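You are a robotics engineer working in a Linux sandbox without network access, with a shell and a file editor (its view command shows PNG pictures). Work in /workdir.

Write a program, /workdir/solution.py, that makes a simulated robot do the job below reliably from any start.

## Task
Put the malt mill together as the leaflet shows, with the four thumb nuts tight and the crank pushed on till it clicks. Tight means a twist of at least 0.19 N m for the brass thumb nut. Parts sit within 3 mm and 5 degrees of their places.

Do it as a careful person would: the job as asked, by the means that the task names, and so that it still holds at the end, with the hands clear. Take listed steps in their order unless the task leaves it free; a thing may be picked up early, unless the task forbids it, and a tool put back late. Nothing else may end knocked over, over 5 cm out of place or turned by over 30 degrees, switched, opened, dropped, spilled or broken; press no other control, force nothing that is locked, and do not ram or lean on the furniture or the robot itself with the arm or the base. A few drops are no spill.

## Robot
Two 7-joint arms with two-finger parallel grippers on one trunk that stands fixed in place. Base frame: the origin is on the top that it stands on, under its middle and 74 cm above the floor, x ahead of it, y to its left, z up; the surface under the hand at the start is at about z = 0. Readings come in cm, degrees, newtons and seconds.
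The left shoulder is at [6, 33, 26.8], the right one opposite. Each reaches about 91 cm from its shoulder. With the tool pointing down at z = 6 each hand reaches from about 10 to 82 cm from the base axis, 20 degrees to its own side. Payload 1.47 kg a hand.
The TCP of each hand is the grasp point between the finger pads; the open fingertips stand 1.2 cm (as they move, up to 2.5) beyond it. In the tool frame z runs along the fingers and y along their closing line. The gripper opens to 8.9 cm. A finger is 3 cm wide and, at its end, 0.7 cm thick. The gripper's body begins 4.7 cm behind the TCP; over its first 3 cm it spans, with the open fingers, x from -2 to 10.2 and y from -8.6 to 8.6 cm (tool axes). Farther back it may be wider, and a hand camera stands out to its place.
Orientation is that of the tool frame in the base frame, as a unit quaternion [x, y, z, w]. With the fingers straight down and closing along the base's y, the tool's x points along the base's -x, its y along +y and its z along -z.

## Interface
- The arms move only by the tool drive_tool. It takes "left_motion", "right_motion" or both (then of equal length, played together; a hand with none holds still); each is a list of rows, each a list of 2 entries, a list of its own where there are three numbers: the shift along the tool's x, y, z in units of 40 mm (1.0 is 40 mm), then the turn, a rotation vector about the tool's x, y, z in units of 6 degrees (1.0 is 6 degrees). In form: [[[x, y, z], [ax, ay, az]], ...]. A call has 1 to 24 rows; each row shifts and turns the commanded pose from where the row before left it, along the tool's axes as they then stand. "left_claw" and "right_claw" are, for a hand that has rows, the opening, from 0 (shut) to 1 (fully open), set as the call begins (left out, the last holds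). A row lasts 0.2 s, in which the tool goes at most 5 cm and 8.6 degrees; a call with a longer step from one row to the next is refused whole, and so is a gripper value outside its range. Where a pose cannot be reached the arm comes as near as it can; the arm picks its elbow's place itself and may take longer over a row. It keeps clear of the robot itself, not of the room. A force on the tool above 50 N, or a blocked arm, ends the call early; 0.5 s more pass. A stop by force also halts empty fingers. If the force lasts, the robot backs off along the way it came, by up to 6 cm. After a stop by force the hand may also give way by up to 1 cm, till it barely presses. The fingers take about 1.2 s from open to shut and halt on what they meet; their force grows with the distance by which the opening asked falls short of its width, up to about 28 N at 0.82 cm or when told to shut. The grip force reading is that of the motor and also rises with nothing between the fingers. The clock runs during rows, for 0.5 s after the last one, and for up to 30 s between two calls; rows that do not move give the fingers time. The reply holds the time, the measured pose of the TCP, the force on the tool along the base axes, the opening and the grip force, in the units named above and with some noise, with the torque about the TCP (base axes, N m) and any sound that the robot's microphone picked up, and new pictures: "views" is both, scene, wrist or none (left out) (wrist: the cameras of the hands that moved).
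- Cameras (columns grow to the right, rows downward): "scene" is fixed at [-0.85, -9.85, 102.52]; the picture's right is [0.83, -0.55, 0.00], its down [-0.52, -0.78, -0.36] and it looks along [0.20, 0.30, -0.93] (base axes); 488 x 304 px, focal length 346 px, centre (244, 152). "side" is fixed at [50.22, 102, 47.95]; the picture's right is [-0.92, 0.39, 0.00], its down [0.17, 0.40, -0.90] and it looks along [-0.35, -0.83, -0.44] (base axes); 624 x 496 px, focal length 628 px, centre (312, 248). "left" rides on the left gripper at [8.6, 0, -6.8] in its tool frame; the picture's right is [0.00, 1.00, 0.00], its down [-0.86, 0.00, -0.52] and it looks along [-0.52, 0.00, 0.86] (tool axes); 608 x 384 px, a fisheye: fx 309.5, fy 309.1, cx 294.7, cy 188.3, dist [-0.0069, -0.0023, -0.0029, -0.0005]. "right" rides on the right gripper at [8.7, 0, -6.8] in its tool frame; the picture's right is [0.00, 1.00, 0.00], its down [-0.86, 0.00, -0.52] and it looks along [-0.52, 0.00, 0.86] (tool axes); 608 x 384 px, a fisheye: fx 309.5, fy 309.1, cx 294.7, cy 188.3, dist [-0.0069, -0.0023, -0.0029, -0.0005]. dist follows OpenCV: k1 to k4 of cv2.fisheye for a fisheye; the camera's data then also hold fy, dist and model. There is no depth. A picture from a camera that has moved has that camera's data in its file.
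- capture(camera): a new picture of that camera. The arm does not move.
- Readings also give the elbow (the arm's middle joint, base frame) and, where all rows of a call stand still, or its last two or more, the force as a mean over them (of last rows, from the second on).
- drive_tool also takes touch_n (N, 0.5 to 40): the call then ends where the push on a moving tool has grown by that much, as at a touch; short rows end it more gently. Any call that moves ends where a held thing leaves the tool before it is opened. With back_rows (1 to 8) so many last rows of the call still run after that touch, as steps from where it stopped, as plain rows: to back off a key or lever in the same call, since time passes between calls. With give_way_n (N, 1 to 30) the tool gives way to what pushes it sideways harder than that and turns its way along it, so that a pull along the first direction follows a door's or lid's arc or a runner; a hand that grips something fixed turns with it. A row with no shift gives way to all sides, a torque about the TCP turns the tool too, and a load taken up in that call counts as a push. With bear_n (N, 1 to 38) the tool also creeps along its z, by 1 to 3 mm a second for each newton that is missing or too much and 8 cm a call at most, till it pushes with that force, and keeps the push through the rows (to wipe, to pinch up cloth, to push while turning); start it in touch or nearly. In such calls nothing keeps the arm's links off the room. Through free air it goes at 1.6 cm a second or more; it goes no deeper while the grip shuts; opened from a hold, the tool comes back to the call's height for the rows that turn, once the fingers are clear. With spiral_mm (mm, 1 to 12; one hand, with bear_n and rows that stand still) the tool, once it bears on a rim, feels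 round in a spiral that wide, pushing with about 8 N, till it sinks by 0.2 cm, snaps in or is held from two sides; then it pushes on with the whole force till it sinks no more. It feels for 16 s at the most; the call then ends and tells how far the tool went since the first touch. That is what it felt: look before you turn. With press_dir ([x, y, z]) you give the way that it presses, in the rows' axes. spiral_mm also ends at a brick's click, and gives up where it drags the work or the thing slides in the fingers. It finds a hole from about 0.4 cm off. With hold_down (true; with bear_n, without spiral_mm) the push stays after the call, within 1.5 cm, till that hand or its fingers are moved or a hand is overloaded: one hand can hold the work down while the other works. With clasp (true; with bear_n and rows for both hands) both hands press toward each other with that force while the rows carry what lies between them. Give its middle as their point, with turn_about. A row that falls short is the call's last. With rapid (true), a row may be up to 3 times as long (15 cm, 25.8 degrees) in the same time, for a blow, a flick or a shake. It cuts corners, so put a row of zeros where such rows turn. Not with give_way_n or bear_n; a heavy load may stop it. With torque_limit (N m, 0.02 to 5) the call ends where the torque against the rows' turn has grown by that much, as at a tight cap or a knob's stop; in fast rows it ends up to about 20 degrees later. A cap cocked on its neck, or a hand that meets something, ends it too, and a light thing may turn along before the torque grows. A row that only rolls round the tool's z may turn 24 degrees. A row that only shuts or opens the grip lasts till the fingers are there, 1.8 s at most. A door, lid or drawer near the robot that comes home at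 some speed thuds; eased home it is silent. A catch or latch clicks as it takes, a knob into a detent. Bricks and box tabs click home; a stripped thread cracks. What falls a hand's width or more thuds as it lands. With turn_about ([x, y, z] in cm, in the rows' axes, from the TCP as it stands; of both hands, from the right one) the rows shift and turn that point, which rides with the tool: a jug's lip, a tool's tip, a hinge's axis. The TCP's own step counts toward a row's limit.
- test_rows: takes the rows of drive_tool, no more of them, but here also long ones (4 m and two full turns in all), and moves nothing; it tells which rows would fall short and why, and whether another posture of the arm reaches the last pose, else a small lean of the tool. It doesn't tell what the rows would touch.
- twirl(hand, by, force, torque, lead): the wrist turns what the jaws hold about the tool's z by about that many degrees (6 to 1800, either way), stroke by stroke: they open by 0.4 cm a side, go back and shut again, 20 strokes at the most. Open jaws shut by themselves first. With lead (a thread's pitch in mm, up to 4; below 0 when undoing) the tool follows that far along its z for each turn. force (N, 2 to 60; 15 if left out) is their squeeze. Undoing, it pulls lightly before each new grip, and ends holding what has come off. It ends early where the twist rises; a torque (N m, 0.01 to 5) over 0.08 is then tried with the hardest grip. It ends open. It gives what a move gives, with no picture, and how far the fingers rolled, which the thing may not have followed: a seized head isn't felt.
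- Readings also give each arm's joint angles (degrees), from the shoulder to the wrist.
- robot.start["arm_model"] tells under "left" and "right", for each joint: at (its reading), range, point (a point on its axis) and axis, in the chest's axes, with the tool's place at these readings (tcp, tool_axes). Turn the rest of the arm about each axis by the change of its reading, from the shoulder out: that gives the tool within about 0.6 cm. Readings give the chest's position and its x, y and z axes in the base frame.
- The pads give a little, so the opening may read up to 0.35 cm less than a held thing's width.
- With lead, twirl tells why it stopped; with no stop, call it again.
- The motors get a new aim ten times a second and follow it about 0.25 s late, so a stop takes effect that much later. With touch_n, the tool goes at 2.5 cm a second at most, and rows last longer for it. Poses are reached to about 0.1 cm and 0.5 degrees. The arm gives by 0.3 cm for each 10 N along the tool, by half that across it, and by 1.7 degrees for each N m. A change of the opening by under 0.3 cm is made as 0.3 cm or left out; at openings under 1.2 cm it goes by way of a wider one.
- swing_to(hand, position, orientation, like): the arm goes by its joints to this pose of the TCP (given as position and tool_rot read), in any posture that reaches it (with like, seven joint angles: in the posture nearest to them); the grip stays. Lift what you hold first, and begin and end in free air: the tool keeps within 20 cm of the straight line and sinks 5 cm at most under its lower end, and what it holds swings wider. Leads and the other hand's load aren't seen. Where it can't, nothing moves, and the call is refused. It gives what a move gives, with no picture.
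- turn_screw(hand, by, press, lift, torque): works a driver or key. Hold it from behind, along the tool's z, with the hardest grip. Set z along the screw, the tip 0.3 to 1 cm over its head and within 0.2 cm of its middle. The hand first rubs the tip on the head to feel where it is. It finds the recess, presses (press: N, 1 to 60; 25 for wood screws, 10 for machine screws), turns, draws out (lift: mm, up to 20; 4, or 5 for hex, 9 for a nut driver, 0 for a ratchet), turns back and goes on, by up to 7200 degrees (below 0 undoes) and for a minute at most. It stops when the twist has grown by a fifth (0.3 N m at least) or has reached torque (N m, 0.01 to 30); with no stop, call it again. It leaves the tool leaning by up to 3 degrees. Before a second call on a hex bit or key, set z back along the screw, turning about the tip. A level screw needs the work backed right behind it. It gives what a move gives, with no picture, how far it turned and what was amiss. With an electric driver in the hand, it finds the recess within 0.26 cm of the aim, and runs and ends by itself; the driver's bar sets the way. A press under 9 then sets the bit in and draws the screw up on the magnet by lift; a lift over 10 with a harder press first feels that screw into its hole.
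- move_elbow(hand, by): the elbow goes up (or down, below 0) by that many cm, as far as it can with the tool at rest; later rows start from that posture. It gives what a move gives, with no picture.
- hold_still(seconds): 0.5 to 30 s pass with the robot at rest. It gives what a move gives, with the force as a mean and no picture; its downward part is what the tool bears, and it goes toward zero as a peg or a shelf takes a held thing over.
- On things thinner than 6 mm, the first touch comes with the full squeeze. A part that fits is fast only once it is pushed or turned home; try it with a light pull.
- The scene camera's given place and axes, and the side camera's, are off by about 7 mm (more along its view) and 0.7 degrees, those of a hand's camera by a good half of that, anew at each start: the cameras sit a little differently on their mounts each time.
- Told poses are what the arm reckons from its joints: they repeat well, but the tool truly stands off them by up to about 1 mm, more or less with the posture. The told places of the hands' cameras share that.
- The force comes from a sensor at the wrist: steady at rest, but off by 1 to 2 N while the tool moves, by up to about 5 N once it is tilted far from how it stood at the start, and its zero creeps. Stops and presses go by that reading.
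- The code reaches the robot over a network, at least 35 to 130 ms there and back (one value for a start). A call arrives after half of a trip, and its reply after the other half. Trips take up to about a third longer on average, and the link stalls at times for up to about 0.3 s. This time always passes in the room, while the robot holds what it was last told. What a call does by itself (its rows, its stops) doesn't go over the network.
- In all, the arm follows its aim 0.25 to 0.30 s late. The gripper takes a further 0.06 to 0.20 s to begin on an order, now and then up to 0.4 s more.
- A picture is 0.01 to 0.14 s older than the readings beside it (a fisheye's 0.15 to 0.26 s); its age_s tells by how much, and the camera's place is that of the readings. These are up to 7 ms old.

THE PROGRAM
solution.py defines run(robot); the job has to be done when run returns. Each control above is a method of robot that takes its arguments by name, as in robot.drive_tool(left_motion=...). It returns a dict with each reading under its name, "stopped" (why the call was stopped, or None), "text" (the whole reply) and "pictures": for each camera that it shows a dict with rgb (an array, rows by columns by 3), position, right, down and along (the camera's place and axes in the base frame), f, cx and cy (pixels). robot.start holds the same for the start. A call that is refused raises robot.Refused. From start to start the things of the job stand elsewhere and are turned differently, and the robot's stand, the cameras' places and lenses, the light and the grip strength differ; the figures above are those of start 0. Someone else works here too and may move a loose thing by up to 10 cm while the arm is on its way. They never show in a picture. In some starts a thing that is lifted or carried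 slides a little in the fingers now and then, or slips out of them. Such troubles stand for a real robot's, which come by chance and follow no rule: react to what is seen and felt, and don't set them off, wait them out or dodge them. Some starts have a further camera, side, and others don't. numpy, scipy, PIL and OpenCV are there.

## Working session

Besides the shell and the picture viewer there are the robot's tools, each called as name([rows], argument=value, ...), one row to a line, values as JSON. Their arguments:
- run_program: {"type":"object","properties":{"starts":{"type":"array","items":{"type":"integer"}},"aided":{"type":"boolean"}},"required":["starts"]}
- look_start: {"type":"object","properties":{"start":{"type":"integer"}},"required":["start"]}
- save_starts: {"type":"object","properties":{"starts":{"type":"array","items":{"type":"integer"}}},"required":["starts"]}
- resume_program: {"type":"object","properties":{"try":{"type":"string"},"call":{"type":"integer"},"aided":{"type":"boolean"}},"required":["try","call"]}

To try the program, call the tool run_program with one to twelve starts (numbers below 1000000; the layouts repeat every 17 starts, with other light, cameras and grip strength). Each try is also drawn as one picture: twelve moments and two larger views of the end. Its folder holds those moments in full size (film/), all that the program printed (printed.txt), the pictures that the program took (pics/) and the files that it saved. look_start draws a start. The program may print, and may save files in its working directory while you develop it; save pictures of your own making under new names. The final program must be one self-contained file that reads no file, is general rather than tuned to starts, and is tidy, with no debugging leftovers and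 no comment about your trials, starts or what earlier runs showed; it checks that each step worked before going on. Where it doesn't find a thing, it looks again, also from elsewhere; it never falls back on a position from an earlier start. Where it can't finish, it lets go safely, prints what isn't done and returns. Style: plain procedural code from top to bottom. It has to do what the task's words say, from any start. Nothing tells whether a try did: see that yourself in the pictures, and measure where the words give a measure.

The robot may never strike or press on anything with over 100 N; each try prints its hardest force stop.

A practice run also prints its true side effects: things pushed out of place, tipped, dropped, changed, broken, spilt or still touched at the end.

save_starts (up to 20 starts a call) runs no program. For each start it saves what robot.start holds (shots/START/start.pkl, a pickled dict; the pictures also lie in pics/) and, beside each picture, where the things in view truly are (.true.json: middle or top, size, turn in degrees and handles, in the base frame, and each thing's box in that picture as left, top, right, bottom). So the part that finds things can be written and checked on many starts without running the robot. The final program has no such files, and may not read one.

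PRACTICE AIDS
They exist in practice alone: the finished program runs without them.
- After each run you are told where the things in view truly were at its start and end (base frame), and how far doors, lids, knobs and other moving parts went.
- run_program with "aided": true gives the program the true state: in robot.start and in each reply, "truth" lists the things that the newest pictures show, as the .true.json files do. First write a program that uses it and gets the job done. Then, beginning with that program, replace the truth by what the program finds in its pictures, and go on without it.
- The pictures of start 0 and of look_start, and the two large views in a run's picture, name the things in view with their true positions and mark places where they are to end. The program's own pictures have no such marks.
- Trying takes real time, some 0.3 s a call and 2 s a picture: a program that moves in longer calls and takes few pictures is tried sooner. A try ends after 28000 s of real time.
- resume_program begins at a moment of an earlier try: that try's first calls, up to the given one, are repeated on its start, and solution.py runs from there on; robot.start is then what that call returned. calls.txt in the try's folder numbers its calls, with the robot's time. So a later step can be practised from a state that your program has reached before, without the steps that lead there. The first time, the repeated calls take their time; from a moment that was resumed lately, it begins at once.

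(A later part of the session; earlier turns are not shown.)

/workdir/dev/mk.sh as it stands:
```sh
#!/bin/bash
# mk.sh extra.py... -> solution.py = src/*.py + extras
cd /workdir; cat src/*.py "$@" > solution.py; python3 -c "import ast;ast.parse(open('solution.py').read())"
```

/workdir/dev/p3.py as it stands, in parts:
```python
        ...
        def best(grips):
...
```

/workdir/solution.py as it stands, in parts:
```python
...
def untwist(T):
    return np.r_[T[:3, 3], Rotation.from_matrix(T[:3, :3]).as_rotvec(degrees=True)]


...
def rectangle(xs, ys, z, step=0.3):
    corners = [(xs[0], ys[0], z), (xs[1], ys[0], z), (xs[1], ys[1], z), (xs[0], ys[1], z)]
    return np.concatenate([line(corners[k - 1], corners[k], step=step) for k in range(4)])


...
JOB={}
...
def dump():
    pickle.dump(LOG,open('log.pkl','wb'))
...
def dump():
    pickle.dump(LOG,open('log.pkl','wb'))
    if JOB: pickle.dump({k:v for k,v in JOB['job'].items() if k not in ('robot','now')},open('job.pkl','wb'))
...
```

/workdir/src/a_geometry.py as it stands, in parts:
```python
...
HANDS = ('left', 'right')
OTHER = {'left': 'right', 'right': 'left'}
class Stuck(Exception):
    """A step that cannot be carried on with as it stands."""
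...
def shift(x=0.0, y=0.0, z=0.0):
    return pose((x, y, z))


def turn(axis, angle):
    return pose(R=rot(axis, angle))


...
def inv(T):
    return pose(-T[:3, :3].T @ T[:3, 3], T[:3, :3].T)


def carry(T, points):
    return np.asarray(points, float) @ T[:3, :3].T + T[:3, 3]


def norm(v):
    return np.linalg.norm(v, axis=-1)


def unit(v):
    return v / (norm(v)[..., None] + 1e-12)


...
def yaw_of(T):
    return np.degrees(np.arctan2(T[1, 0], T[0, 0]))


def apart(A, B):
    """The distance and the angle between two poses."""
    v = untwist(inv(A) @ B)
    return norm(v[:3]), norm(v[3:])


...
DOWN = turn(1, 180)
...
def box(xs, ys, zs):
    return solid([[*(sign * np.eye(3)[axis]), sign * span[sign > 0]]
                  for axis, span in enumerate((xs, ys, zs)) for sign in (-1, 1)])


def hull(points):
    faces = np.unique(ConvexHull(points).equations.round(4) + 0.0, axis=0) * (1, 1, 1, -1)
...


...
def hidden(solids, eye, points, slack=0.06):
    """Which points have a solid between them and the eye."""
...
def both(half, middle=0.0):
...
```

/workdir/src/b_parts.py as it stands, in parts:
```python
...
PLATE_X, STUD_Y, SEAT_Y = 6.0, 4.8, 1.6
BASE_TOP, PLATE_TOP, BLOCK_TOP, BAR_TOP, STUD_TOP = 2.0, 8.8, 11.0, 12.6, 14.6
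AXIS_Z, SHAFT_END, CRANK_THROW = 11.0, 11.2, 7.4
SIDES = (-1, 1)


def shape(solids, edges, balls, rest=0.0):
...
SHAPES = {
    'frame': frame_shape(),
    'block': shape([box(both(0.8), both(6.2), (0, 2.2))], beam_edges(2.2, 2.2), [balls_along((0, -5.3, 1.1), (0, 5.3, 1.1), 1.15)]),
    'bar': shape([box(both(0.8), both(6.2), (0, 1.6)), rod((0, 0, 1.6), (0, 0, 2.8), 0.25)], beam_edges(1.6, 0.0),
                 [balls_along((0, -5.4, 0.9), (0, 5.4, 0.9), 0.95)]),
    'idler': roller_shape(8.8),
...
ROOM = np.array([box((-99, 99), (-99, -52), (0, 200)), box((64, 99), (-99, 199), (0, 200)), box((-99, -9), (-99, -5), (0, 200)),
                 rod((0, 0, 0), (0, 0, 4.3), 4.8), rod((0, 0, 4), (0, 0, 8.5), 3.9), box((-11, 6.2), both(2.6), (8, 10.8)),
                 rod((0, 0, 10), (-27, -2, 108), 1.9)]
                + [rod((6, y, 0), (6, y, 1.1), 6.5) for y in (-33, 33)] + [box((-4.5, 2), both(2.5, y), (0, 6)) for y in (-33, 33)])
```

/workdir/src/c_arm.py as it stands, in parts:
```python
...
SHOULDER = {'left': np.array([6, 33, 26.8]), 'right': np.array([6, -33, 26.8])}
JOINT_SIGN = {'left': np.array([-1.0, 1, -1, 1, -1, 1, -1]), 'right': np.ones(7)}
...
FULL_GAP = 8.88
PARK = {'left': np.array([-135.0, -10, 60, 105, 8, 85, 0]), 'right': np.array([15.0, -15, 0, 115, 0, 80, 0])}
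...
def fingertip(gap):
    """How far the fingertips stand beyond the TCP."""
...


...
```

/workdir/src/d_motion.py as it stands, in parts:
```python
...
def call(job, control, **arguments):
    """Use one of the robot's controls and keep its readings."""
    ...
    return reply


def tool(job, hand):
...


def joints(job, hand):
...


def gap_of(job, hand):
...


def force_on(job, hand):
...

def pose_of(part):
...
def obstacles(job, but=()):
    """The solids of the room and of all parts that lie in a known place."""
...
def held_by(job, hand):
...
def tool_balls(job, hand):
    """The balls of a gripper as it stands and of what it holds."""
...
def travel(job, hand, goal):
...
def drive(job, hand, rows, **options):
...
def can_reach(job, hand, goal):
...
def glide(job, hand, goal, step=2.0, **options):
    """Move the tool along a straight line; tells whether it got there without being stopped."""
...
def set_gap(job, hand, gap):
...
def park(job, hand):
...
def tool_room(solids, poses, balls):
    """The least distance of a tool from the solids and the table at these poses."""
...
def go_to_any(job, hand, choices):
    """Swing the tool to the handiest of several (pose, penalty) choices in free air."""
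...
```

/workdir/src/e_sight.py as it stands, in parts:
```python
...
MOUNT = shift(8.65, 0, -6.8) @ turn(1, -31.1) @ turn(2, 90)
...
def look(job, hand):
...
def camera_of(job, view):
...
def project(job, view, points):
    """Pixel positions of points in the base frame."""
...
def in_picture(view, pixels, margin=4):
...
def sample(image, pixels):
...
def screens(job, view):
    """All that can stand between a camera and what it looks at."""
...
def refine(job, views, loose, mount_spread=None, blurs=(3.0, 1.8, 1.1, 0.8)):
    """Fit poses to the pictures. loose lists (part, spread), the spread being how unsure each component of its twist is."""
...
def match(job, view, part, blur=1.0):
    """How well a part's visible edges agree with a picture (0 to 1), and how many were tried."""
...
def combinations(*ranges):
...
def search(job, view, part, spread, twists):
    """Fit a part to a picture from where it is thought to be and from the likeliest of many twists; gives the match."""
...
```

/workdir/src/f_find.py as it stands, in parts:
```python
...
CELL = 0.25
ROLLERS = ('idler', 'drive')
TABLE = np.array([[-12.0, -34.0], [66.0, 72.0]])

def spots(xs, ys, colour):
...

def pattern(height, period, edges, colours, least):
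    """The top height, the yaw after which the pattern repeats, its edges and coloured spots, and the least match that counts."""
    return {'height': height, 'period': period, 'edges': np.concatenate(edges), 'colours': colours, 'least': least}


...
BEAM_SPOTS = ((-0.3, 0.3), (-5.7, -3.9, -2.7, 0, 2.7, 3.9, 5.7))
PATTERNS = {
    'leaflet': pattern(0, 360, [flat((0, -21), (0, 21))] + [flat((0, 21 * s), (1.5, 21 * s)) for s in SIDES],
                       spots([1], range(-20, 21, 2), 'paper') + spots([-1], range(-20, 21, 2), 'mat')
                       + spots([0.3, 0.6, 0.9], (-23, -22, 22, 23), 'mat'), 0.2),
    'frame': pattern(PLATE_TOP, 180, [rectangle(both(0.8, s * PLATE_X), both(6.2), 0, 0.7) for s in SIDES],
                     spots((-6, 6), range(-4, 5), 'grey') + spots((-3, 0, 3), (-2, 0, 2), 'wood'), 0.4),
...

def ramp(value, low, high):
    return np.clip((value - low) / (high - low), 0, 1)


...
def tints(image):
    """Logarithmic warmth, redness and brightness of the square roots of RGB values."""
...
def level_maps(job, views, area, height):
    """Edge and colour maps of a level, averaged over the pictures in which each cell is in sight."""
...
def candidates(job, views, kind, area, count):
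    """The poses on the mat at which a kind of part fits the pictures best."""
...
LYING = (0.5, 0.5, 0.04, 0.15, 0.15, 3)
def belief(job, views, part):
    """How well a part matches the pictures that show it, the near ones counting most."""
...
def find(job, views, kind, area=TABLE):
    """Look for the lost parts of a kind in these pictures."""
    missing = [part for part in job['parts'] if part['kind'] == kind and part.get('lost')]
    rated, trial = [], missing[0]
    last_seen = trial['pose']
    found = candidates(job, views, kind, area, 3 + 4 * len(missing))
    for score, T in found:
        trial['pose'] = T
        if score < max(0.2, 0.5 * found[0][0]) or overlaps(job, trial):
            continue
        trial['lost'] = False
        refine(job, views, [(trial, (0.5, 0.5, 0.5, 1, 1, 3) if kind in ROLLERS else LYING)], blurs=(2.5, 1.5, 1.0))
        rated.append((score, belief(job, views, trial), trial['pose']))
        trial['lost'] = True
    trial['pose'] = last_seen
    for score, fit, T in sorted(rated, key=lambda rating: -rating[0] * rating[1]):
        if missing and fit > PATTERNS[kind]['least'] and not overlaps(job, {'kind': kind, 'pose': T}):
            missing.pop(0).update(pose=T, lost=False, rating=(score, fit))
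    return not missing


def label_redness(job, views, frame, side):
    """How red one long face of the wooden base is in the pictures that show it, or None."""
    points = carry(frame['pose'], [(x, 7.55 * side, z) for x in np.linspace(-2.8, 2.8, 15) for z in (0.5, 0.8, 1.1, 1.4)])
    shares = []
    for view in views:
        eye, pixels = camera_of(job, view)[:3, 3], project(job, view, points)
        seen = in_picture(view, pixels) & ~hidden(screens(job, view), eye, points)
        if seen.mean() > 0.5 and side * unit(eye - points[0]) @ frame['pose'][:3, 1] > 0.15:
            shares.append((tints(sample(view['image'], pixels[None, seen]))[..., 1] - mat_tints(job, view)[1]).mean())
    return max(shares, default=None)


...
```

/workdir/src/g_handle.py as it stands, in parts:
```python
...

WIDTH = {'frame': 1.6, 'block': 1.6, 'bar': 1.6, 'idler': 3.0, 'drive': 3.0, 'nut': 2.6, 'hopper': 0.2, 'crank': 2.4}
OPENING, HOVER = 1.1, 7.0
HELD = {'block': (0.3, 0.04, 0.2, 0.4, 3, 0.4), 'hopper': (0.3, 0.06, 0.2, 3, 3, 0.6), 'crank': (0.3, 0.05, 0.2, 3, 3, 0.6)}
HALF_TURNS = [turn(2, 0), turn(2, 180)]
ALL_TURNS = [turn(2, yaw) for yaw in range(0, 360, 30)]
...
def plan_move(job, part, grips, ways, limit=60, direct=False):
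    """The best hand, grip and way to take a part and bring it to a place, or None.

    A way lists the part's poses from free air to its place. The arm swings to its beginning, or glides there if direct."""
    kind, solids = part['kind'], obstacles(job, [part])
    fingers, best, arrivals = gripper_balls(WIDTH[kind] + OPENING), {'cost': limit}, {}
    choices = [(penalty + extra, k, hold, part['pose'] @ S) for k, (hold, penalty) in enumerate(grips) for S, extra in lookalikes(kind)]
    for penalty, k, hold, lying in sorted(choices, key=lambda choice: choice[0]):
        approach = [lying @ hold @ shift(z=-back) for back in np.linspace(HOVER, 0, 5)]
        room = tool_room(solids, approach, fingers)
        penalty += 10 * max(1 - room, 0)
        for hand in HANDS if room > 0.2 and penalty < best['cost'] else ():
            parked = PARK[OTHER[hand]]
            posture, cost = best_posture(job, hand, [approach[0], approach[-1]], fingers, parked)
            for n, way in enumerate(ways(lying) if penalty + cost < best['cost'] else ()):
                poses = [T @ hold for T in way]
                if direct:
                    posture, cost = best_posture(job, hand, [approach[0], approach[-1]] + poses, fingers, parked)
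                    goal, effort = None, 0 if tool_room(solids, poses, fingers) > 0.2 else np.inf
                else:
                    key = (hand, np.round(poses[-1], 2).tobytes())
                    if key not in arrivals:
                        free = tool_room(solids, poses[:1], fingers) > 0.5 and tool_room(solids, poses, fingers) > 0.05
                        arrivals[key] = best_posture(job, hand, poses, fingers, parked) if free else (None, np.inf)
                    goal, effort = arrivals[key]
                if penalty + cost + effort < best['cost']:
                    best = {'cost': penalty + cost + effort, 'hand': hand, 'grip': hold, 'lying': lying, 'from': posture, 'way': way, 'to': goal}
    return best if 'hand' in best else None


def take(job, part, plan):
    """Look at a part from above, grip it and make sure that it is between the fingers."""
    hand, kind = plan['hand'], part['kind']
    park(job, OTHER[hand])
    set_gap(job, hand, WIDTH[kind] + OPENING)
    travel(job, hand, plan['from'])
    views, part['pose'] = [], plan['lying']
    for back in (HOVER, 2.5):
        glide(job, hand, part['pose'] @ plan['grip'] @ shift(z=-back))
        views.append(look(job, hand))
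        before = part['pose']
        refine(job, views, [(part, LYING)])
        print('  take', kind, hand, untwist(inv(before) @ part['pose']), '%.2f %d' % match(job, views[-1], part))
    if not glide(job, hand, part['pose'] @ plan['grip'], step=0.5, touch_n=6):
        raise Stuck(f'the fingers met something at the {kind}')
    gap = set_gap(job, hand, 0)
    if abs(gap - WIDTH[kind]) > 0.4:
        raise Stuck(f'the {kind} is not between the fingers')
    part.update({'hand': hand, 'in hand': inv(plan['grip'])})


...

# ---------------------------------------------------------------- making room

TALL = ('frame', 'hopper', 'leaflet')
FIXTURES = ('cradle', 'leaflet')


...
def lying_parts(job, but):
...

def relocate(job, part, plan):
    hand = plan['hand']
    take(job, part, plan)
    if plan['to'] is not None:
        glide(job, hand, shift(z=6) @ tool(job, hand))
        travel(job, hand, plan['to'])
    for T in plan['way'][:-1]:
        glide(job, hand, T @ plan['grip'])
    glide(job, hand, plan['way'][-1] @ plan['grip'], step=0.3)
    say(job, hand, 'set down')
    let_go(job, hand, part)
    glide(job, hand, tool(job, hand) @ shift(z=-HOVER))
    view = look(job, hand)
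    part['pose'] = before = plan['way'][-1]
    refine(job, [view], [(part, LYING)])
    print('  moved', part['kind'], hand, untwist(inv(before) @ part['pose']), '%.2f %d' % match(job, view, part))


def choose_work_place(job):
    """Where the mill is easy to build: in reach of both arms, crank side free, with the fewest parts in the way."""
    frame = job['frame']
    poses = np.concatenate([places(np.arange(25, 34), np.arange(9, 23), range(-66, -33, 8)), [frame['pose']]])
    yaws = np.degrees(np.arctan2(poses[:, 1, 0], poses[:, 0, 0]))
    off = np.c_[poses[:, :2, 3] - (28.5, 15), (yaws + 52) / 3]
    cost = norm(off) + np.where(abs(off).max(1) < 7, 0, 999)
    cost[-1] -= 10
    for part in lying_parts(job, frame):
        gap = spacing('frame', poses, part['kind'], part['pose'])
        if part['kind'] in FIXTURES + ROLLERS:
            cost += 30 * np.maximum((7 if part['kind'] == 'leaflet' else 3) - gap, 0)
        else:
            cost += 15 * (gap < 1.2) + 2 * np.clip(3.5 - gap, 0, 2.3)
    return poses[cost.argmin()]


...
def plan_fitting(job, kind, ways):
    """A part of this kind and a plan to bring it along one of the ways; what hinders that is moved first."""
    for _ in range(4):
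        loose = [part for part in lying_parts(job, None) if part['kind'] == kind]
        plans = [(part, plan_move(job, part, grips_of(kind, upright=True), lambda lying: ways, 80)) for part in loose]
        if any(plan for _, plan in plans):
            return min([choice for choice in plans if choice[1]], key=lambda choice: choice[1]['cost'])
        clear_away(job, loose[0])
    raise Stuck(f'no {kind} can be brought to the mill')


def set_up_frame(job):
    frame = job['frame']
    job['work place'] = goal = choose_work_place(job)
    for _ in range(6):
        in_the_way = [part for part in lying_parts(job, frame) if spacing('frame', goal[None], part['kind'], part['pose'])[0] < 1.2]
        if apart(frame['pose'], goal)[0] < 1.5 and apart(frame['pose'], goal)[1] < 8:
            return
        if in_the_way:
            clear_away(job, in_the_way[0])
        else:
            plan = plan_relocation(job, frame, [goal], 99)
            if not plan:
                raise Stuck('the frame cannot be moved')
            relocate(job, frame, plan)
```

```bash
cd /workdir; python3 - <<'E'
f=open('src/f_find.py').read()
f=f.replace("missing.pop(0).update(pose=T, lost=False, rating=(score, fit))","missing.pop(0).update(pose=T, lost=False)")
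f=f.replace("fit > PATTERNS[kind]['least']","fit > (0.3 if kind in FIXTURES else 0.5)")
f=f.replace('''def pattern(height, period, edges, colours, least):
    """The top height, the yaw after which the pattern repeats, its edges and coloured spots, and the least match that counts."""
    return {'height': height, 'period': period, 'edges': np.concatenate(edges), 'colours': colours, 'least': least}''','''def pattern(height, period, edges, colours):
    """The top height, the yaw after which the pattern repeats, and its edges and coloured spots."""
    return {'height': height, 'period': period, 'edges': np.concatenate(edges), 'colours': colours}''')
import re
a,b=f.index('PATTERNS = {'),f.index('def ramp')
f=f[:a]+re.sub(r", 0\.(2|35|4|45)\),\n","),\n",f[a:b])+f[b:]
f=f.replace("ROLLERS = ('idler', 'drive')\n","")
f=f.replace("    return not missing\n","")
f=f[:f.index('def label_redness')]+'''def label_side(job, views, frame):
    """Which long face of the base bears the red label: below zero for -y, above for +y, zero if no picture tells."""
    xs = np.repeat(np.arange(-7.75, 8, 0.5), 4)
    vote = 0
    for view, side in itertools.product(views, SIDES):
        points = carry(frame['pose'], np.c_[xs, np.full(len(xs), 7.55 * side), np.resize((0.5, 0.8, 1.1, 1.4), len(xs))])
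        eye, pixels = camera_of(job, view)[:3, 3], project(job, view, points)
        seen = in_picture(view, pixels) & ~hidden(screens(job, view), eye, points)
        middle, flanks = seen & (abs(xs) < 3.6), seen & (abs(xs) > 4.8)
        sight = eye - points.mean(0)
        pixels_per_cm = side * unit(sight) @ frame['pose'][:3, 1] * view['picture']['f'] / norm(sight)
        if middle.sum() > 30 and flanks.sum() > 15 and pixels_per_cm > 0.8 and match(job, view, frame)[0] > 0.5:
            redness = tints(sample(view['image'], pixels[None]))[0] @ (-1, 2, 0)
            vote += side * pixels_per_cm * np.sign(np.median(redness[middle]) - np.median(redness[flanks]) - 0.09)
    return vote


def mat_end(job, views):
    """The y at which the mat ends and the neighbouring work place begins."""
    area = np.array([[0.0, 52], [56, 72]])
    share = np.percentile(level_maps(job, views, area, 0)['mat'], 75, axis=0)
    return area[0, 1] + CELL * (share > 0.5).sum()


# ---------------------------------------------------------------- looking around

OVERVIEW = {'right': [((30, -10, 0), (180, 135, 225)), ((12, 8, 0), (90, 45, 135)), ((42, 8, 0), (0, -45, 45))],
            'left': [((32, 30, 0), (180, 225, 135)), ((38, 48, 0), (270, 315, 0)), ((14, 50, 0), (270, 225, 315))]}
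SEARCH_SPOTS = combinations((10, 26, 42), np.arange(-24, 57, 16))
SHOVES = combinations(np.arange(-11, 11.1, 0.5), np.arange(-11, 11.1, 0.5), [0], [0], [0], np.arange(-40, 41, 4))

# Where things may stand before they have been seen.
UNSEEN = np.array([box((-5, 99), (-28, 199), (0, 16)),
                   hull([(x, y, z) for x, z in ((42, 0), (55, 28), (70, 28), (70, 0)) for y in (-15, 56)])])


def pictures_of(job, hand, aims, distances, tilts=(20, 5)):
    """Pictures from above of those (target, yaws) aims that an arm can reach; the first distance and tilt are preferred."""
    park(job, OTHER[hand])
    views = []
    for target, yaws in aims:
        choices = [(shift(*target) @ turn(2, yaw) @ turn(1, tilt) @ DOWN @ shift(*-carry(MOUNT, (0, -0.15 * distance, distance))),
                    0.3 * abs(tilt - tilts[0]) + abs(distance - distances[0])) for yaw in yaws for tilt in tilts for distance in distances]
        try:
            go_to_any(job, hand, choices)
        except Stuck:
            continue
        views.append(look(job, hand))
    return views


def pictures_of_frame(job, hand, tilts):
    """Pictures of the frame from both of its long sides."""
    T = job['frame']['pose']
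    aims = [(carry(T, (0, 4 * side, 6)), yaw_of(T) - 90 * side + np.array([0, -30, 30])) for side in SIDES]
    return pictures_of(job, hand, aims, (27, 33), tilts)


def lost_parts(job):
    return [part for part in job['parts'] if part.get('lost') and part['kind'] not in FIXTURES]


def seek(job):
    """Look for lost parts: twice where the first was last seen, then outwards over the whole mat."""
    if not lost_parts(job):
        return
    last, frame = lost_parts(job)[0]['pose'][:2, 3], job['frame']
    for k, spot in enumerate([last, last, *sorted(SEARCH_SPOTS, key=lambda spot: norm(spot - last))]):
        views = []
        for hand in sorted(HANDS, key=lambda hand: abs(norm(SHOULDER[hand][:2] - spot) - 35)):
            views = views or pictures_of(job, hand, [((*spot, 0), np.arange(0, 180, 45) + 180 * k)], (34, 42))
        if views and frame.get('lost'):
            before, frame['lost'] = frame['pose'], False
            if search(job, views[0], frame, LYING, SHOVES) < 0.55:
                frame.update(pose=before, lost=True)
        for kind in dict.fromkeys(part['kind'] for part in lost_parts(job) if views and part is not frame):
            find(job, views, kind, spot + np.array([[-16], [16]]))
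        if not lost_parts(job):
            return


def survey(job):
    """Find all parts and the frame's label side, and learn how the hand cameras sit on their mounts."""
    frame = job['frame']
    views = pictures_of(job, 'right', OVERVIEW['right'], [44]) + pictures_of(job, 'left', OVERVIEW['left'], [44])
    if not views:
        raise Stuck('the arms cannot look at the mat')
    job['mount'] = {hand: MOUNT for hand in HANDS}
    frame.update(pose=candidates(job, views, 'frame', TABLE, 1)[0][1], lost=False)
    views += pictures_of_frame(job, 'left', (0, 10)) + pictures_of_frame(job, 'right', (0, 10))
    refine(job, views, [(frame, LYING)], (0.3, 0.3, 0.3, 0.4, 0.4, 0.4), blurs=(5, 4, 3, 2, 1.2))
    if belief(job, views, frame) < 0.5:
        frame['lost'] = True
        raise Stuck('the frame is not clearly seen')
    for kind in dict.fromkeys(part['kind'] for part in job['parts'] if part.get('lost')):
        find(job, views, kind)
    found = [part for part in job['parts'] if not part.get('lost')]
    refine(job, views, [(part, LYING) for part in found if part['kind'] not in FIXTURES], (0.2, 0.2, 0.2, 0.3, 0.3, 0.3), blurs=(1.5, 1, 0.8))
    vote = label_side(job, views, frame)
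    for hand in HANDS:
        vote = vote or label_side(job, pictures_of_frame(job, hand, (-15, -5)), frame)
    if not vote:
        raise Stuck("the frame's label is not seen")
    frame['pose'] = frame['pose'] @ turn(2, 180 * (vote > 0))
    job['mat end'] = mat_end(job, views)
    leaflet_found = any(part['kind'] == 'leaflet' for part in found)
    job['room'] = np.array([*ROOM, box((-99, 99), (job['mat end'] + 3, 199), (0, 10.5)), *UNSEEN[1 + leaflet_found:]])
    seek(job)


'''
open('src/f_find.py','w').write(f)

s=open('src/b_parts.py').read()
s=s.replace("SIDES = (-1, 1)\n","SIDES = (-1, 1)\nROLLERS, FIXTURES = ('idler', 'drive'), ('cradle', 'leaflet')\n")
open('src/b_parts.py','w').write(s)

g=open('src/g_handle.py').read()
g=g.replace("FIXTURES = ('cradle', 'leaflet')\n","")
g=g.replace("'hopper': 0.2, 'crank': 2.4}","'hopper': 0.3, 'crank': 2.4}")
g=g.replace("""HELD = {'block': (0.3, 0.04, 0.2, 0.4, 3, 0.4), 'hopper': (0.3, 0.06, 0.2, 3, 3, 0.6), 'crank': (0.3, 0.05, 0.2, 3, 3, 0.6)}
""","FAIR_MATCH = 0.4\n")
g=g.replace("""        for hand in HANDS if room > 0.2 and penalty < best['cost'] else ():
            parked = PARK[OTHER[hand]]
""","""        for hand in HANDS if room > 0.2 and penalty < best['cost'] else ():
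            if any(hand == used and (np.array(apart(T, approach[-1])) < (1.5, 10)).all() for used, T in part.get('failed grips', ())):
                continue
            parked = PARK[OTHER[hand]]
""")
g=g.replace("for n, way in enumerate(ways(lying) if penalty + cost < best['cost'] else ()):","for way in ways(lying) if penalty + cost < best['cost'] else ():")
a,b=g.index('def take('),g.index('# ---------------------------------------------------------------- making room')
g=g[:a]+'''def level(part, T):
    """The pose in which a part rests on the mat below T."""
    return shift(*T[:2, 3], SHAPES[part['kind']]['rest']) @ turn(2, yaw_of(T))


def is_gripped(job, hand, part):
    width = WIDTH[part['kind']]
    return abs(gap_of(job, hand) - width) < min(0.45, 0.6 * width)


def reach_for(job, part, plan):
    """Bring the open fingers round a part, guided by two pictures from above."""
    hand, kind, views = plan['hand'], part['kind'], []
    set_gap(job, hand, WIDTH[kind] + OPENING)
    travel(job, hand, plan['from'])
    part['pose'] = plan['lying']
    for back in (2.5, 0):
        views.append(look(job, hand))
        refine(job, views, [(part, LYING)])
        if match(job, views[-1], part)[0] < FAIR_MATCH:
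            part['lost'] = True
            raise Stuck(f'the {kind} is not where it was')
        T = part['pose'] @ plan['grip']
        if (back and not can_reach(job, hand, T)) or not glide(job, hand, T @ shift(z=-back), step=0.5, touch_n=6):
            raise Stuck(f'the fingers cannot get round the {kind}')


def take(job, part, plan):
    """Grip a part and make sure that it is between the fingers; a grip that cannot be reached is not planned again."""
    hand = plan['hand']
    park(job, OTHER[hand])
    try:
        reach_for(job, part, plan)
    except Stuck:
        if not part.get('lost'):
            part.setdefault('failed grips', []).append((hand, plan['lying'] @ plan['grip']))
        raise
    set_gap(job, hand, 0)
    if not is_gripped(job, hand, part):
        raise Stuck(f"the {part['kind']} is not between the fingers")
    part.update({'hand': hand, 'in hand': inv(plan['grip']), 'taken from': plan['from']})


def bring(job, part, T, **options):
    """Glide a held part to a pose; tells whether it got there."""
    arrived = glide(job, part['hand'], T @ inv(part['in hand']), **options)
    if not is_gripped(job, part['hand'], part):
        raise Stuck(f"the {part['kind']} has slipped out of the fingers")
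    return arrived


def held_pose(job, part):
    return tool(job, part['hand']) @ part['in hand']


def lift_and_carry(job, part, posture):
    bring(job, part, shift(z=6) @ held_pose(job, part))
    travel(job, part['hand'], posture)


def let_go(job, part):
    """Open the fingers and draw them back."""
    hand = part['hand']
    part.update(pose=held_pose(job, part), hand=None)
    set_gap(job, hand, WIDTH[part['kind']] + OPENING)
    glide(job, hand, tool(job, hand) @ shift(z=-HOVER))


def set_down(job, part, T):
    """Lower a held part to where it is to lie, and let go."""
    bring(job, part, T, step=0.4, touch_n=15)
    let_go(job, part)
    part['pose'] = T


'''+g[b:]
a,b=g.index('def relocate('),g.index('def choose_work_place')
g=g[:a]+'''def relocate(job, part, plan):
    take(job, part, plan)
    if plan['to'] is not None:
        lift_and_carry(job, part, plan['to'])
    for T in plan['way'][:-1]:
        if not bring(job, part, T):
            raise Stuck(f"the {part['kind']} was stopped on its way")
    set_down(job, part, plan['way'][-1])
    view = look(job, plan['hand'])
    refine(job, [view], [(part, LYING)], blurs=(6, 4, 3, 1.8, 1.1))
    if match(job, view, part)[0] < FAIR_MATCH:
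        part['lost'] = True
        raise Stuck(f"the {part['kind']} is not where it was set down")


'''+g[b:]
g=g.replace("""    cost[-1] -= 10
""","""    cost[-1] -= 10
    for stud in itertools.product(both(PLATE_X), both(STUD_Y), [0], [1]):
        cost += 10 * np.maximum(20 - norm((poses @ stud)[:, :2] - SHOULDER['left'][:2]), 0)
""")
g=g.replace("""        loose = [part for part in lying_parts(job, None) if part['kind'] == kind]
""","""        loose = [part for part in lying_parts(job, None) if part['kind'] == kind]
        if not loose:
            raise Stuck(f'no {kind} is in sight')
""")
g=g.replace("""def set_up_frame(job):
    frame = job['frame']
""","""def set_up_frame(job):
    \"\"\"Stand the frame on the work place, with its label towards the robot.\"\"\"
    frame = job['frame']
""").replace("""            relocate(job, frame, plan)
""","""            relocate(job, frame, plan)
    raise Stuck('the work place cannot be cleared')


""")
open('src/g_handle.py','w').write(g)
E
cat > src/h_build.py <<'E'
# ---------------------------------------------------------------- building the mill

UPWARD, OUTWARD = np.array([0, 0, 1.0]), np.array([1.0, 0, 0])
SLIPS = combinations(np.arange(-1.5, 1.51, 0.15), [0], np.arange(-0.6, 1.1, 0.2), [0], np.arange(-21, 22, 3), [0])
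TIGHTENING_TORQUE, STROKE, NUT_OPEN = 0.25, 258, 3.6

# For each kind: the way back from its seat, how far back it is lined up, how far back it may be let go, and the touch force.
FITTING = {'block': (UPWARD, 6.6, 0, 8), 'idler': (UPWARD, 5, 0, 8), 'drive': (UPWARD, 5, 0, 8), 'bar': (UPWARD, 4.4, 1.4, 8),
           'nut': (UPWARD, 2.8, 0.6, 4), 'hopper': (UPWARD, 2.4, 0, 4), 'crank': (OUTWARD, 2.8, 0.2, 4)}


def sight_frame(job, view):
    """Correct the frame's pose by a picture."""
    frame = job['frame']
    before = frame['pose'] = level(frame, frame['pose'])
    refine(job, [view], [(frame, LYING)], blurs=(5, 3, 1.8, 1.1, 0.8))
    if match(job, view, frame)[0] < FAIR_MATCH:
        frame.update(pose=before, lost=True)
        raise Stuck('the frame is not where it was')


def line_up(job, part, place):
    """Bring a held part to a pose in the mill's frame, by pictures that show both."""
    wobble = 3 if part['kind'] in ('hopper', 'crank') else 0.4
    for _ in range(5):
        view = look(job, part['hand'])
        if search(job, view, part, (0.3, 0.04, 0.2, wobble, 3, 0.4), SLIPS) < FAIR_MATCH:
            raise Stuck(f"the {part['kind']} is not clearly seen between the fingers")
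        sight_frame(job, view)
        goal = job['frame']['pose'] @ place
        distance, angle = apart(held_pose(job, part), goal)
        if not bring(job, part, goal, step=0.5, touch_n=6):
            raise Stuck(f"the {part['kind']} cannot be lined up")
        if distance < 0.2 and angle < 1.5:
            return


def insert(job, kind, seats):
    """Take a part and slide it to one of the seats, which are alike; gives the part, still held, and the seat."""
    frame, (back, start, end, force) = job['frame'], FITTING[kind]
    ways = [[frame['pose'] @ shift(*back * distance) @ seat for distance in (start + 3, end)] for seat in seats]
    part, plan = plan_fitting(job, kind, ways)
    seat = next(seat for seat, way in zip(seats, ways) if way is plan['way'])
    take(job, part, plan)
    lift_and_carry(job, part, plan['to'])
    for _ in range(3):
        line_up(job, part, shift(*back * start) @ seat)
        bring(job, part, frame['pose'] @ shift(*back * (end - 0.3)) @ seat, step=0.4, touch_n=force)
        if back @ (inv(frame['pose']) @ held_pose(job, part) - seat)[:3, 3] < end + 0.3:
            return part, seat
        bring(job, part, frame['pose'] @ shift(*back * (start + 1)) @ seat)
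    raise Stuck(f'the {kind} does not go onto its seat')


def mount_part(job, kind, seats):
    """Put a part on the mill and see that it stays there."""
    part, seat = insert(job, kind, seats)
    hand = part['hand']
    let_go(job, part)
    part.update({'on': job['frame'], 'seat': seat, 'fitted by': hand})
    trial = {'kind': kind, 'pose': job['frame']['pose'] @ shift(z=0.5 * (kind == 'nut')) @ seat}
    part['lost'] = True
    for again in (False, True):
        views = pictures_of(job, hand, [(trial['pose'][:3, 3], range(0, 360, 45))], (24, 30)) if again else [look(job, hand)]
        refine(job, views, [(trial, (0.1, 0.1, 0.2, 1, 1, 1))])
        if views and match(job, views[0], trial)[0] > 0.3:
            part['lost'] = False
            return
    part['on'] = None
    raise Stuck(f'the {kind} is not seen on its seat')


def mounted_at(job, point):
    return next(part for part in job['parts'] if part.get('on') and norm(part['seat'][:3, 3] - point) < 0.1)


def press_bar(job, point):
    """Press a bar down beside its pin with the shut fingers, until it is felt to lie on its block."""
    bar = mounted_at(job, point)
    hand = bar['fitted by']
    park(job, OTHER[hand])
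    set_gap(job, hand, 0)
    for y in (2.4, -2.4, 2.4):
        touches = [pose_of(bar) @ shift(0, y, 1.6 + fingertip(0)) @ turn(2, yaw) @ DOWN for yaw in (90, 270)]
        go_to_any(job, hand, [(shift(z=5) @ T, 0) for T in touches])
        T = min(touches, key=lambda T: apart(tool(job, hand), T)[1])
        glide(job, hand, shift(z=-0.4) @ T, step=0.4, touch_n=6)
        height = tool(job, hand)[2, 3] - T[2, 3]
        glide(job, hand, shift(z=5) @ T)
        if abs(height) < 0.25:
            return
    raise Stuck('a bar does not lie on its block')


def roll(job, hand, angle, gap, sink, **options):
    """Set the fingers, move a little along the tool's z and roll about it."""
    count = int(abs(angle) / 23.5) + 1
    rows = [np.zeros(6), np.eye(6)[2] * sink] + [np.eye(6)[5] * angle / count] * count
    return drive(job, hand, rows, **{hand + '_claw': gap / FULL_GAP}, **options)


def wind_back(job, hand, sink=0.0):
    """With open fingers, roll the wrist back so far that it has room for a whole stroke."""
    roll(job, hand, -140 - joints(job, hand)[6] * JOINT_SIGN[hand][6], NUT_OPEN, sink)


def tighten(job, point):
    """Spin a nut down its stud, then twist it tight."""
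    nut = mounted_at(job, point)
    hand, height = nut['fitted by'], 0.85 + fingertip(WIDTH['nut'])

    def round_nut(rise):
        return shift(*carry(pose_of(nut), (0, 0, height + rise))) @ turn(2, yaw_of(tool(job, hand)) + 180) @ DOWN

    park(job, OTHER[hand])
    go_to_any(job, hand, [(round_nut(5) @ S, 0) for S in ALL_TURNS])
    wind_back(job, hand)
    sight_frame(job, look(job, hand))
    if not glide(job, hand, round_nut(0), step=0.5, touch_n=6):
        raise Stuck('the fingers cannot get round a nut')
    for _ in range(12):
        stopped = roll(job, hand, STROKE, 0, 0.13, torque_limit=0.07)['stopped']
        if not is_gripped(job, hand, nut):
            raise Stuck('a nut is not between the fingers')
        wind_back(job, hand, -0.13)
        glide(job, hand, round_nut(0))
        if stopped:
            break
    reply = call(job, 'twirl', hand=hand, by=720, lead=1, torque=TIGHTENING_TORQUE)
    glide(job, hand, round_nut(HOVER))
    if 'torque asked for' not in (reply['stopped'] or ''):
        raise Stuck('a nut has not come tight')


def mount_crank(job):
    """Push the crank onto the drive shaft until it clicks, and try it with a light pull."""
    crank, seat = insert(job, 'crank', [shift(9.4, -SEAT_Y, AXIS_Z)])
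    hand, outward = crank['hand'], job['frame']['pose'][:3, 0]

    def slide(distance, **options):
        count = int(abs(distance) / 0.2) + 1
        return drive(job, hand, [np.r_[outward @ tool(job, hand)[:3, :3] * distance / count, 0, 0, 0]] * count, **options)

    rest = force_on(job, hand) @ outward
    for _ in range(16):
        reply = slide(-0.15)
        if 'snap' in reply['text'] or force_on(job, hand) @ outward - rest > 35:
            break
    slide(0.04 * (force_on(job, hand) @ outward - rest))
    fast = slide(1.5, touch_n=8)['stopped']
    if 'snap' not in reply['text'] or not fast:
        slide(3.5)
        raise Stuck('the crank has not clicked home')
    slide(-0.4)
    let_go(job, crank)
    crank.update(on=job['frame'], seat=seat @ turn(0, -90))


# ---------------------------------------------------------------- the whole job

def free_hands(job):
    """Lay back whatever a hand still holds, and bring the hands into free air."""
    for hand in HANDS:
        part = held_by(job, hand)
        if part:
            set_gap(job, hand, 0)
            if not is_gripped(job, hand, part):
                part.update(pose=level(part, held_pose(job, part)), hand=None, lost=True)
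            elif part is job['frame']:
                set_down(job, part, level(part, held_pose(job, part)))
            else:
                travel(job, hand, part['taken from'])
                set_down(job, part, part['pose'])
        if tool_room(obstacles(job), [tool(job, hand)], tool_balls(job, hand)) < 2:
            set_gap(job, hand, gap_of(job, hand) + OPENING)
            glide(job, hand, tool(job, hand) @ shift(z=-HOVER))


def persist(job, step, *arguments):
    """Do a step, putting things right after each mishap; tells whether it was done."""
    for attempt in range(6):
        try:
            if attempt:
                free_hands(job)
            if attempt and step is not survey:
                seek(job)
            step(job, *arguments)
            return True
        except (Stuck, job['robot'].Refused) as mishap:
            print('Mishap:', mishap)
    return False


def plan_of_work():
    """The leaflet's steps in their order: what each achieves, its function and its arguments."""
    studs = [(x * PLATE_X, y * STUD_Y, BAR_TOP) for x, y in ((-1, -1), (1, 1), (1, -1), (-1, 1))]
    steps = [('parts found', survey), ('frame set up', set_up_frame)]
    steps += [('bearing block', mount_part, 'block', [shift(x, 0, PLATE_TOP) @ S for S in HALF_TURNS]) for x in both(PLATE_X)]
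    steps += [('idler roller', mount_part, 'idler', [shift(0, SEAT_Y, AXIS_Z) @ S for S in HALF_TURNS]),
              ('drive roller', mount_part, 'drive', [shift(0, -SEAT_Y, AXIS_Z) @ turn(0, 52)])]
    for x in both(PLATE_X):
        steps += [('bearing bar', mount_part, 'bar', [shift(x, 0, BLOCK_TOP) @ S for S in HALF_TURNS]),
                  ('bar pressed down', press_bar, (x, 0, BLOCK_TOP))]
    steps += [('thumb nut', mount_part, 'nut', [shift(*stud) @ S for S in ALL_TURNS]) for stud in studs]
    steps += [('nut tightened', tighten, stud) for stud in studs]
    return steps + [('hopper', mount_part, 'hopper', [shift(z=BAR_TOP) @ S for S in HALF_TURNS]), ('crank', mount_crank)]


def withdraw(job):
    free_hands(job)
    for hand in HANDS:
        park(job, hand)


def run(robot):
    kinds = ['frame', 'leaflet', 'hopper', 'drive', 'idler', 'cradle', 'crank'] + ['block', 'bar'] * 2 + ['nut'] * 4
    parts = [{'kind': kind, 'pose': shift(28, 15), 'lost': True} for kind in kinds]
    job = {'robot': robot, 'now': robot.start, 'room': np.concatenate([ROOM, UNSEEN]), 'parts': parts, 'frame': parts[0]}
    steps = plan_of_work()
    while steps and persist(job, *steps[0][1:]):
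        steps.pop(0)
    try:
        withdraw(job)
    except (Stuck, robot.Refused) as mishap:
        print('Mishap:', mishap)
    print('Not done: ' + ', '.join(step[0] for step in steps) if steps else 'The mill is put together.')
E
sed -n 1,60p src/f_find.py
```

```text
# ---------------------------------------------------------------- finding the parts
# Pictures are mapped onto a level grid at the height of a part's top. There the part is a flat
# pattern of edges and colours, which is tried at every place and yaw.

CELL = 0.25
TABLE = np.array([[-12.0, -34.0], [66.0, 72.0]])


def spots(xs, ys, colour):
    return [(x, y, colour) for x in xs for y in ys]


def pattern(height, period, edges, colours):
    """The top height, the yaw after which the pattern repeats, and its edges and coloured spots."""
    return {'height': height, 'period': period, 'edges': np.concatenate(edges), 'colours': colours}


def flat(*corners):
    return np.concatenate([line((*a, 0), (*b, 0), step=0.7) for a, b in zip(corners, corners[1:])])


BEAM_OUTLINE = [rectangle(both(0.8), both(6.2), 0, 0.7)] + [ring((0, s * STUD_Y, 0), 2, 0.36, 4) for s in SIDES]
BEAM_SPOTS = ((-0.3, 0.3), (-5.7, -3.9, -2.7, 0, 2.7, 3.9, 5.7))
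PATTERNS = {
    'leaflet': pattern(0, 360, [flat((0, -21), (0, 21))] + [flat((0, 21 * s), (1.5, 21 * s)) for s in SIDES],
                       spots([1], range(-20, 21, 2), 'paper') + spots([-1], range(-20, 21, 2), 'mat')
                       + spots([0.3, 0.6, 0.9], (-23, -22, 22, 23), 'mat')),
    'frame': pattern(PLATE_TOP, 180, [rectangle(both(0.8, s * PLATE_X), both(6.2), 0, 0.7) for s in SIDES],
                     spots((-6, 6), range(-4, 5), 'grey') + spots((-3, 0, 3), (-2, 0, 2), 'wood')),
    'cradle': pattern(2.3, 180, [rectangle(both(0.5, s * 5.9), both(6), 0, 0.7) for s in SIDES],
                      spots((-5.9, 5.9), (-5, -2, -1, 0, 1, 2, 5), 'wood') + spots((-3, 0, 3), [0], 'wood') + spots((-8, 8), (-1, 1), 'mat')),
    'drive': pattern(2.2, 360, [rectangle(both(5), both(1.5), 0, 0.7), rectangle((-8.8, -5), both(0.4), 0, 0.7),
                                rectangle((5, SHAFT_END), both(0.4), 0, 0.5)],
                     spots((-8, -3, 3, 9.3, 9.6, 9.9, 10.2, 10.5, 10.8), [0], 'grey')),
    'idler': pattern(2.2, 180, [rectangle(both(5), both(1.5), 0, 0.7)] + [rectangle(both(1.9, 6.9 * s), both(0.4), 0, 0.7) for s in SIDES],
                     spots((-8, -3, 0, 3, 8), [0], 'grey') + spots((-10.2, 10.2), [0], 'mat')),
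    'hopper': pattern(10, 180, [rectangle(both(8.4), both(6.3), 0, 0.7)], spots((-6, -3, 0, 3, 6), (-4.5, 4.5), 'grey')),
    'crank': pattern(1.3, 360, [rectangle((0, 2.4), both(1.2), 0, 0.5), flat((1.6, 1.2), (1.6, 8.4)), flat((2.3, 1.2), (2.3, 6.2)),
                                rectangle((2.3, 9.2), both(1.2, CRANK_THROW), 0, 0.7)],
                     spots((3, 4.4, 5.8, 7.2, 8.6), (6.9, 7.9), 'red') + spots((0.6, 1.8), (-0.5, 0.5), 'dark') + spots([2], (2, 3.5, 5), 'dark')),
    'block': pattern(2.2, 180, BEAM_OUTLINE, spots(*BEAM_SPOTS, 'brass')),
    'bar': pattern(1.6, 180, BEAM_OUTLINE, spots(*BEAM_SPOTS, 'dark')),
    'nut': pattern(1.7, 1, [ring((0, 0, 0), 2, 1.27, 20), ring((0, 0, 0), 2, 0.31, 4)],
                   spots((-0.6, 0.6), (-0.6, 0.6), 'brass') + spots((-0.85, 0.85), [0], 'brass') + spots((-2, 2), (-2, 2), 'mat')),
}


def ramp(value, low, high):
    return np.clip((value - low) / (high - low), 0, 1)


def grid(area, height, cell):
    xs, ys = [np.arange(low + cell / 2, high, cell) for low, high in area.T]
    return np.stack([*np.meshgrid(xs, ys, indexing='ij'), np.full((len(xs), len(ys)), height)], -1)


def tints(image):
    """Logarithmic warmth, redness and brightness of the square roots of RGB values."""
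    red, green, blue = np.moveaxis(2 * np.log(image), -1, 0)
    return np.stack([red - blue, red - green, green], -1)
```

```bash
cd /workdir; df -h . | tail -n 1; du -sh runs; python3 - <<'E'
h=open('src/h_build.py').read()
a,b=h.index('def mount_part'),h.index('def press_bar')
h=h[:a]+'''def mount_part(job, kind, seats):
    """Put a part on the mill and see that it stays there."""
    part, seat = insert(job, kind, seats)
    hand = part['hand']
    let_go(job, part)
    for again in (False, True):
        part['pose'] = job['frame']['pose'] @ seat
        views = pictures_of(job, hand, [(part['pose'][:3, 3], range(0, 360, 45))], (24, 30)) if again else [look(job, hand)]
        refine(job, views, [(part, (0.1, 0.1, 0.2, 1, 1, 1))])
        if views and match(job, views[0], part)[0] > 0.3:
            part.update({'on': job['frame'], 'seat': seat, 'fitted by': hand})
            return
    part['lost'] = True
    raise Stuck(f'the {kind} is not seen on its seat')


def mounted(job, kind, spot):
    return next(part for part in job['parts'] if part['kind'] == kind and part.get('on') and norm(part['seat'][:2, 3] - spot) < 0.1)


'''+h[b:]
h=h.replace("def press_bar(job, point):","def press_bar(job, spot):").replace("bar = mounted_at(job, point)","bar = mounted(job, 'bar', spot)")
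h=h.replace("def tighten(job, point):","def tighten(job, spot):").replace("nut = mounted_at(job, point)","nut = mounted(job, 'nut', spot)")
h=h.replace("hand, height = nut['fitted by'], 0.85 + fingertip(WIDTH['nut'])","hand, height = nut['fitted by'], BAR_TOP + 0.85 + fingertip(WIDTH['nut'])")
h=h.replace("return shift(*carry(pose_of(nut), (0, 0, height + rise))) @","return shift(*carry(job['frame']['pose'], (*spot, height + rise))) @")
h=h.replace("""        raise Stuck('a nut has not come tight')
""","""        raise Stuck('a nut has not come tight')
    nut['seat'] = shift(*spot, BAR_TOP)
""")
h=h.replace("'nut': (UPWARD, 2.8, 0.6, 4)","'nut': (UPWARD, 2.3, 0.1, 4)")
h=h.replace("studs = [(x * PLATE_X, y * STUD_Y, BAR_TOP) for","studs = [(x * PLATE_X, y * STUD_Y) for").replace("press_bar, (x, 0, BLOCK_TOP))]","press_bar, (x, 0))]")
h=h.replace("[shift(*stud) @ S for S in ALL_TURNS]","[shift(*stud, THREAD_TOP) @ S for S in ALL_TURNS]")
open('src/h_build.py','w').write(h)
s=open('src/b_parts.py').read()
s=s.replace("BASE_TOP, PLATE_TOP, BLOCK_TOP, BAR_TOP, STUD_TOP = 2.0, 8.8, 11.0, 12.6, 14.6","BASE_TOP, PLATE_TOP, BLOCK_TOP, BAR_TOP, THREAD_TOP, STUD_TOP = 2.0, 8.8, 11.0, 12.6, 13.1, 14.6")
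open('src/b_parts.py','w').write(s)
f=open('src/f_find.py').read()
f=f.replace("rectangle((-8.8, -5), both(0.4), 0, 0.7)","rectangle((-8.8, -5), both(0.5), 0, 0.7)").replace("rectangle((5, SHAFT_END), both(0.4), 0, 0.5)","rectangle((5, SHAFT_END), both(0.5), 0, 0.5)").replace("rectangle(both(1.9, 6.9 * s), both(0.4), 0, 0.7)","rectangle(both(1.9, 6.9 * s), both(0.5), 0, 0.7)")
open('src/f_find.py','w').write(f)
E
cp dev/dbg.py dev/dbg_old.py
cat > dev/dbg.py <<'E'


import pickle, time, sys, traceback, copy
np.set_printoptions(precision=2, suppress=True, linewidth=200)
LOG=[]; JOB={}; TRACE=[]
def tr(*a):
    n=JOB['job']['now'].get('t',0) if JOB else 0
    TRACE.append('%4d %5.0f '%(len(LOG),n)+' '.join(('%.2f'%x if isinstance(x,(float,np.floating)) else str(x)) for x in a))
    if len(TRACE)%20==0: open('trace.txt','w').write('\n'.join(TRACE)+'\n')
def who(k=2): return sys._getframe(k).f_code.co_name
_call=call
def call(job, control, **a):
    t0=time.time(); JOB['job']=job
    try: r=_call(job, control, **a)
    except job['robot'].Refused as e:
        tr('REFUSED',control,str(e)[:80],'from',np.round(joints(job,a.get('hand','left'))),'to',np.round(a.get('like',0)),np.round(a.get('position',0))); raise
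    LOG.append(dict(control=control,args=a,reply=r,now=job['now'],real=time.time()-t0,job=copy.deepcopy({k:v for k,v in job.items() if k not in ('robot','now')})))
    h=a.get('hand') or ('left' if 'left_motion' in a else 'right')
    if r.get('stopped'): tr('  STOP',r['stopped'][:110],'F',r[h+'_contact_force'],'T',r[h+'_ft_torque'])
    for l in r['text'].split('\n'):
        if l.strip() and not l.startswith(('left_','right_','t:','chest','taken','left joints','right joints','stopped')) and control not in('capture','test_rows'): tr('  text:',l[:300])
    if control=='test_rows' and 'fall short' in r['text']: tr('  test:',r['text'][:200])
    return r
def wrapped(name,after):
    f=globals()[name]
    def g(*a,**k):
        t0=time.process_time(); c=who(); r=f(*a,**k); after(c,time.process_time()-t0,r,*a,**k); return r
    globals()[name]=g
wrapped('match',lambda c,t,r,job,view,part,**k: c in('search','belief','<listcomp>','label_side') or tr('  match',c,part['kind'],r[0],r[1],*(['off',untwist(inv(job['frame']['pose'])@part['pose'])] if c=='mount_part' else [part['pose'][:3,3],'%.1f'%yaw_of(part['pose'])])))
wrapped('search',lambda c,t,r,job,view,part,*a: tr('  search',part['kind'],r,untwist(part['in hand']@JOB['grip']) if part.get('hand') else part['pose'][:3,3]))
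wrapped('belief',lambda c,t,r,job,views,part: c=='survey' and tr('  belief',part['kind'],r))
wrapped('label_side',lambda c,t,r,*a: tr('  label',r))
wrapped('find',lambda c,t,r,job,views,kind,*a: tr('  find',c,kind,*[('LOST' if p.get('lost') else p['pose'][:2,3]) for p in job['parts'] if p['kind']==kind and not p.get('on')]))
def _plan(c,t,r,job,part,*a,**k):
    tr('  plan',c,part['kind'],part['pose'][:2,3],r and (r['hand'],round(r['cost']),'pitch %.0f'%np.degrees(np.arccos(-r['grip'][2,2].clip(-1,1))),r['way'][-1][:2,3].round(1)),'%.1fs'%t)
wrapped('plan_move',_plan)
def _took(c,t,r,job,part,plan): JOB['grip']=plan['grip']; tr('  took',part['kind'],plan['hand'],gap_of(job,plan['hand']),job['now'][plan['hand']+'_grip_force'])
wrapped('take',_took)
def _ins(c,t,r,job,*a):
    p,seat=r; h=p['hand']; tr('  inserted',untwist(inv(seat)@inv(job['frame']['pose'])@held_pose(job,p)),'F',job['frame']['pose'][:3,:3].T@force_on(job,h),'T',job['now'][h+'_ft_torque'])
wrapped('insert',_ins)
wrapped('roll',lambda c,t,r,job,hand,angle,*a,**k: angle>0 and tr('  roll',angle,'F',r[hand+'_contact_force'],'T',r[hand+'_ft_torque'],'q7',joints(job,hand)[6],'z',tool(job,hand)[2,3],'gap',gap_of(job,hand)))
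wrapped('find_path',lambda c,t,r,job,hand,goal: (t>1 or len(r)>2) and tr('  path',hand,len(r),'%.1fs'%t))
wrapped('glide',lambda c,t,r,job,hand,goal,**k: c=='press_bar' and k and tr('  pressed z',tool(job,hand)[2,3]-goal[2,3]-0.4))
_persist=persist
def persist(job,step,*a):
    JOB['job']=job; tr('STEP',step.__name__,a[0] if a else ''); JOB.setdefault('steps',[]).append(len(LOG))
    r=_persist(job,step,*a)
    if step is survey: tr('  mount',*[untwist(inv(MOUNT)@job['mount'][h]) for h in HANDS],'mat end',job.get('mat end'))
    return r
_print=print
def print(*a): tr('PRINT',*a); _print('#%d'%len(LOG),*a)
_run=run
def run(robot):
    try: _run(robot)
    except Exception: _print(traceback.format_exc()[-1500:]); tr(traceback.format_exc())
    finally:
        open('trace.txt','w').write('\n'.join(TRACE)+'\n'); pickle.dump(LOG,open('log.pkl','wb'))
E
dev/mk.sh dev/dbg.py; python3 -c "
import time; t=time.time(); exec(open('/workdir/solution.py').read()); _print(time.time()-t)"; python3 -m pyflakes solution.py 2>&1 | head
```

```text
/dev/vda        252G  2.1G   80G   3% /
573M	runs
1.1483678817749023
python3.13: No module named pyflakes
```

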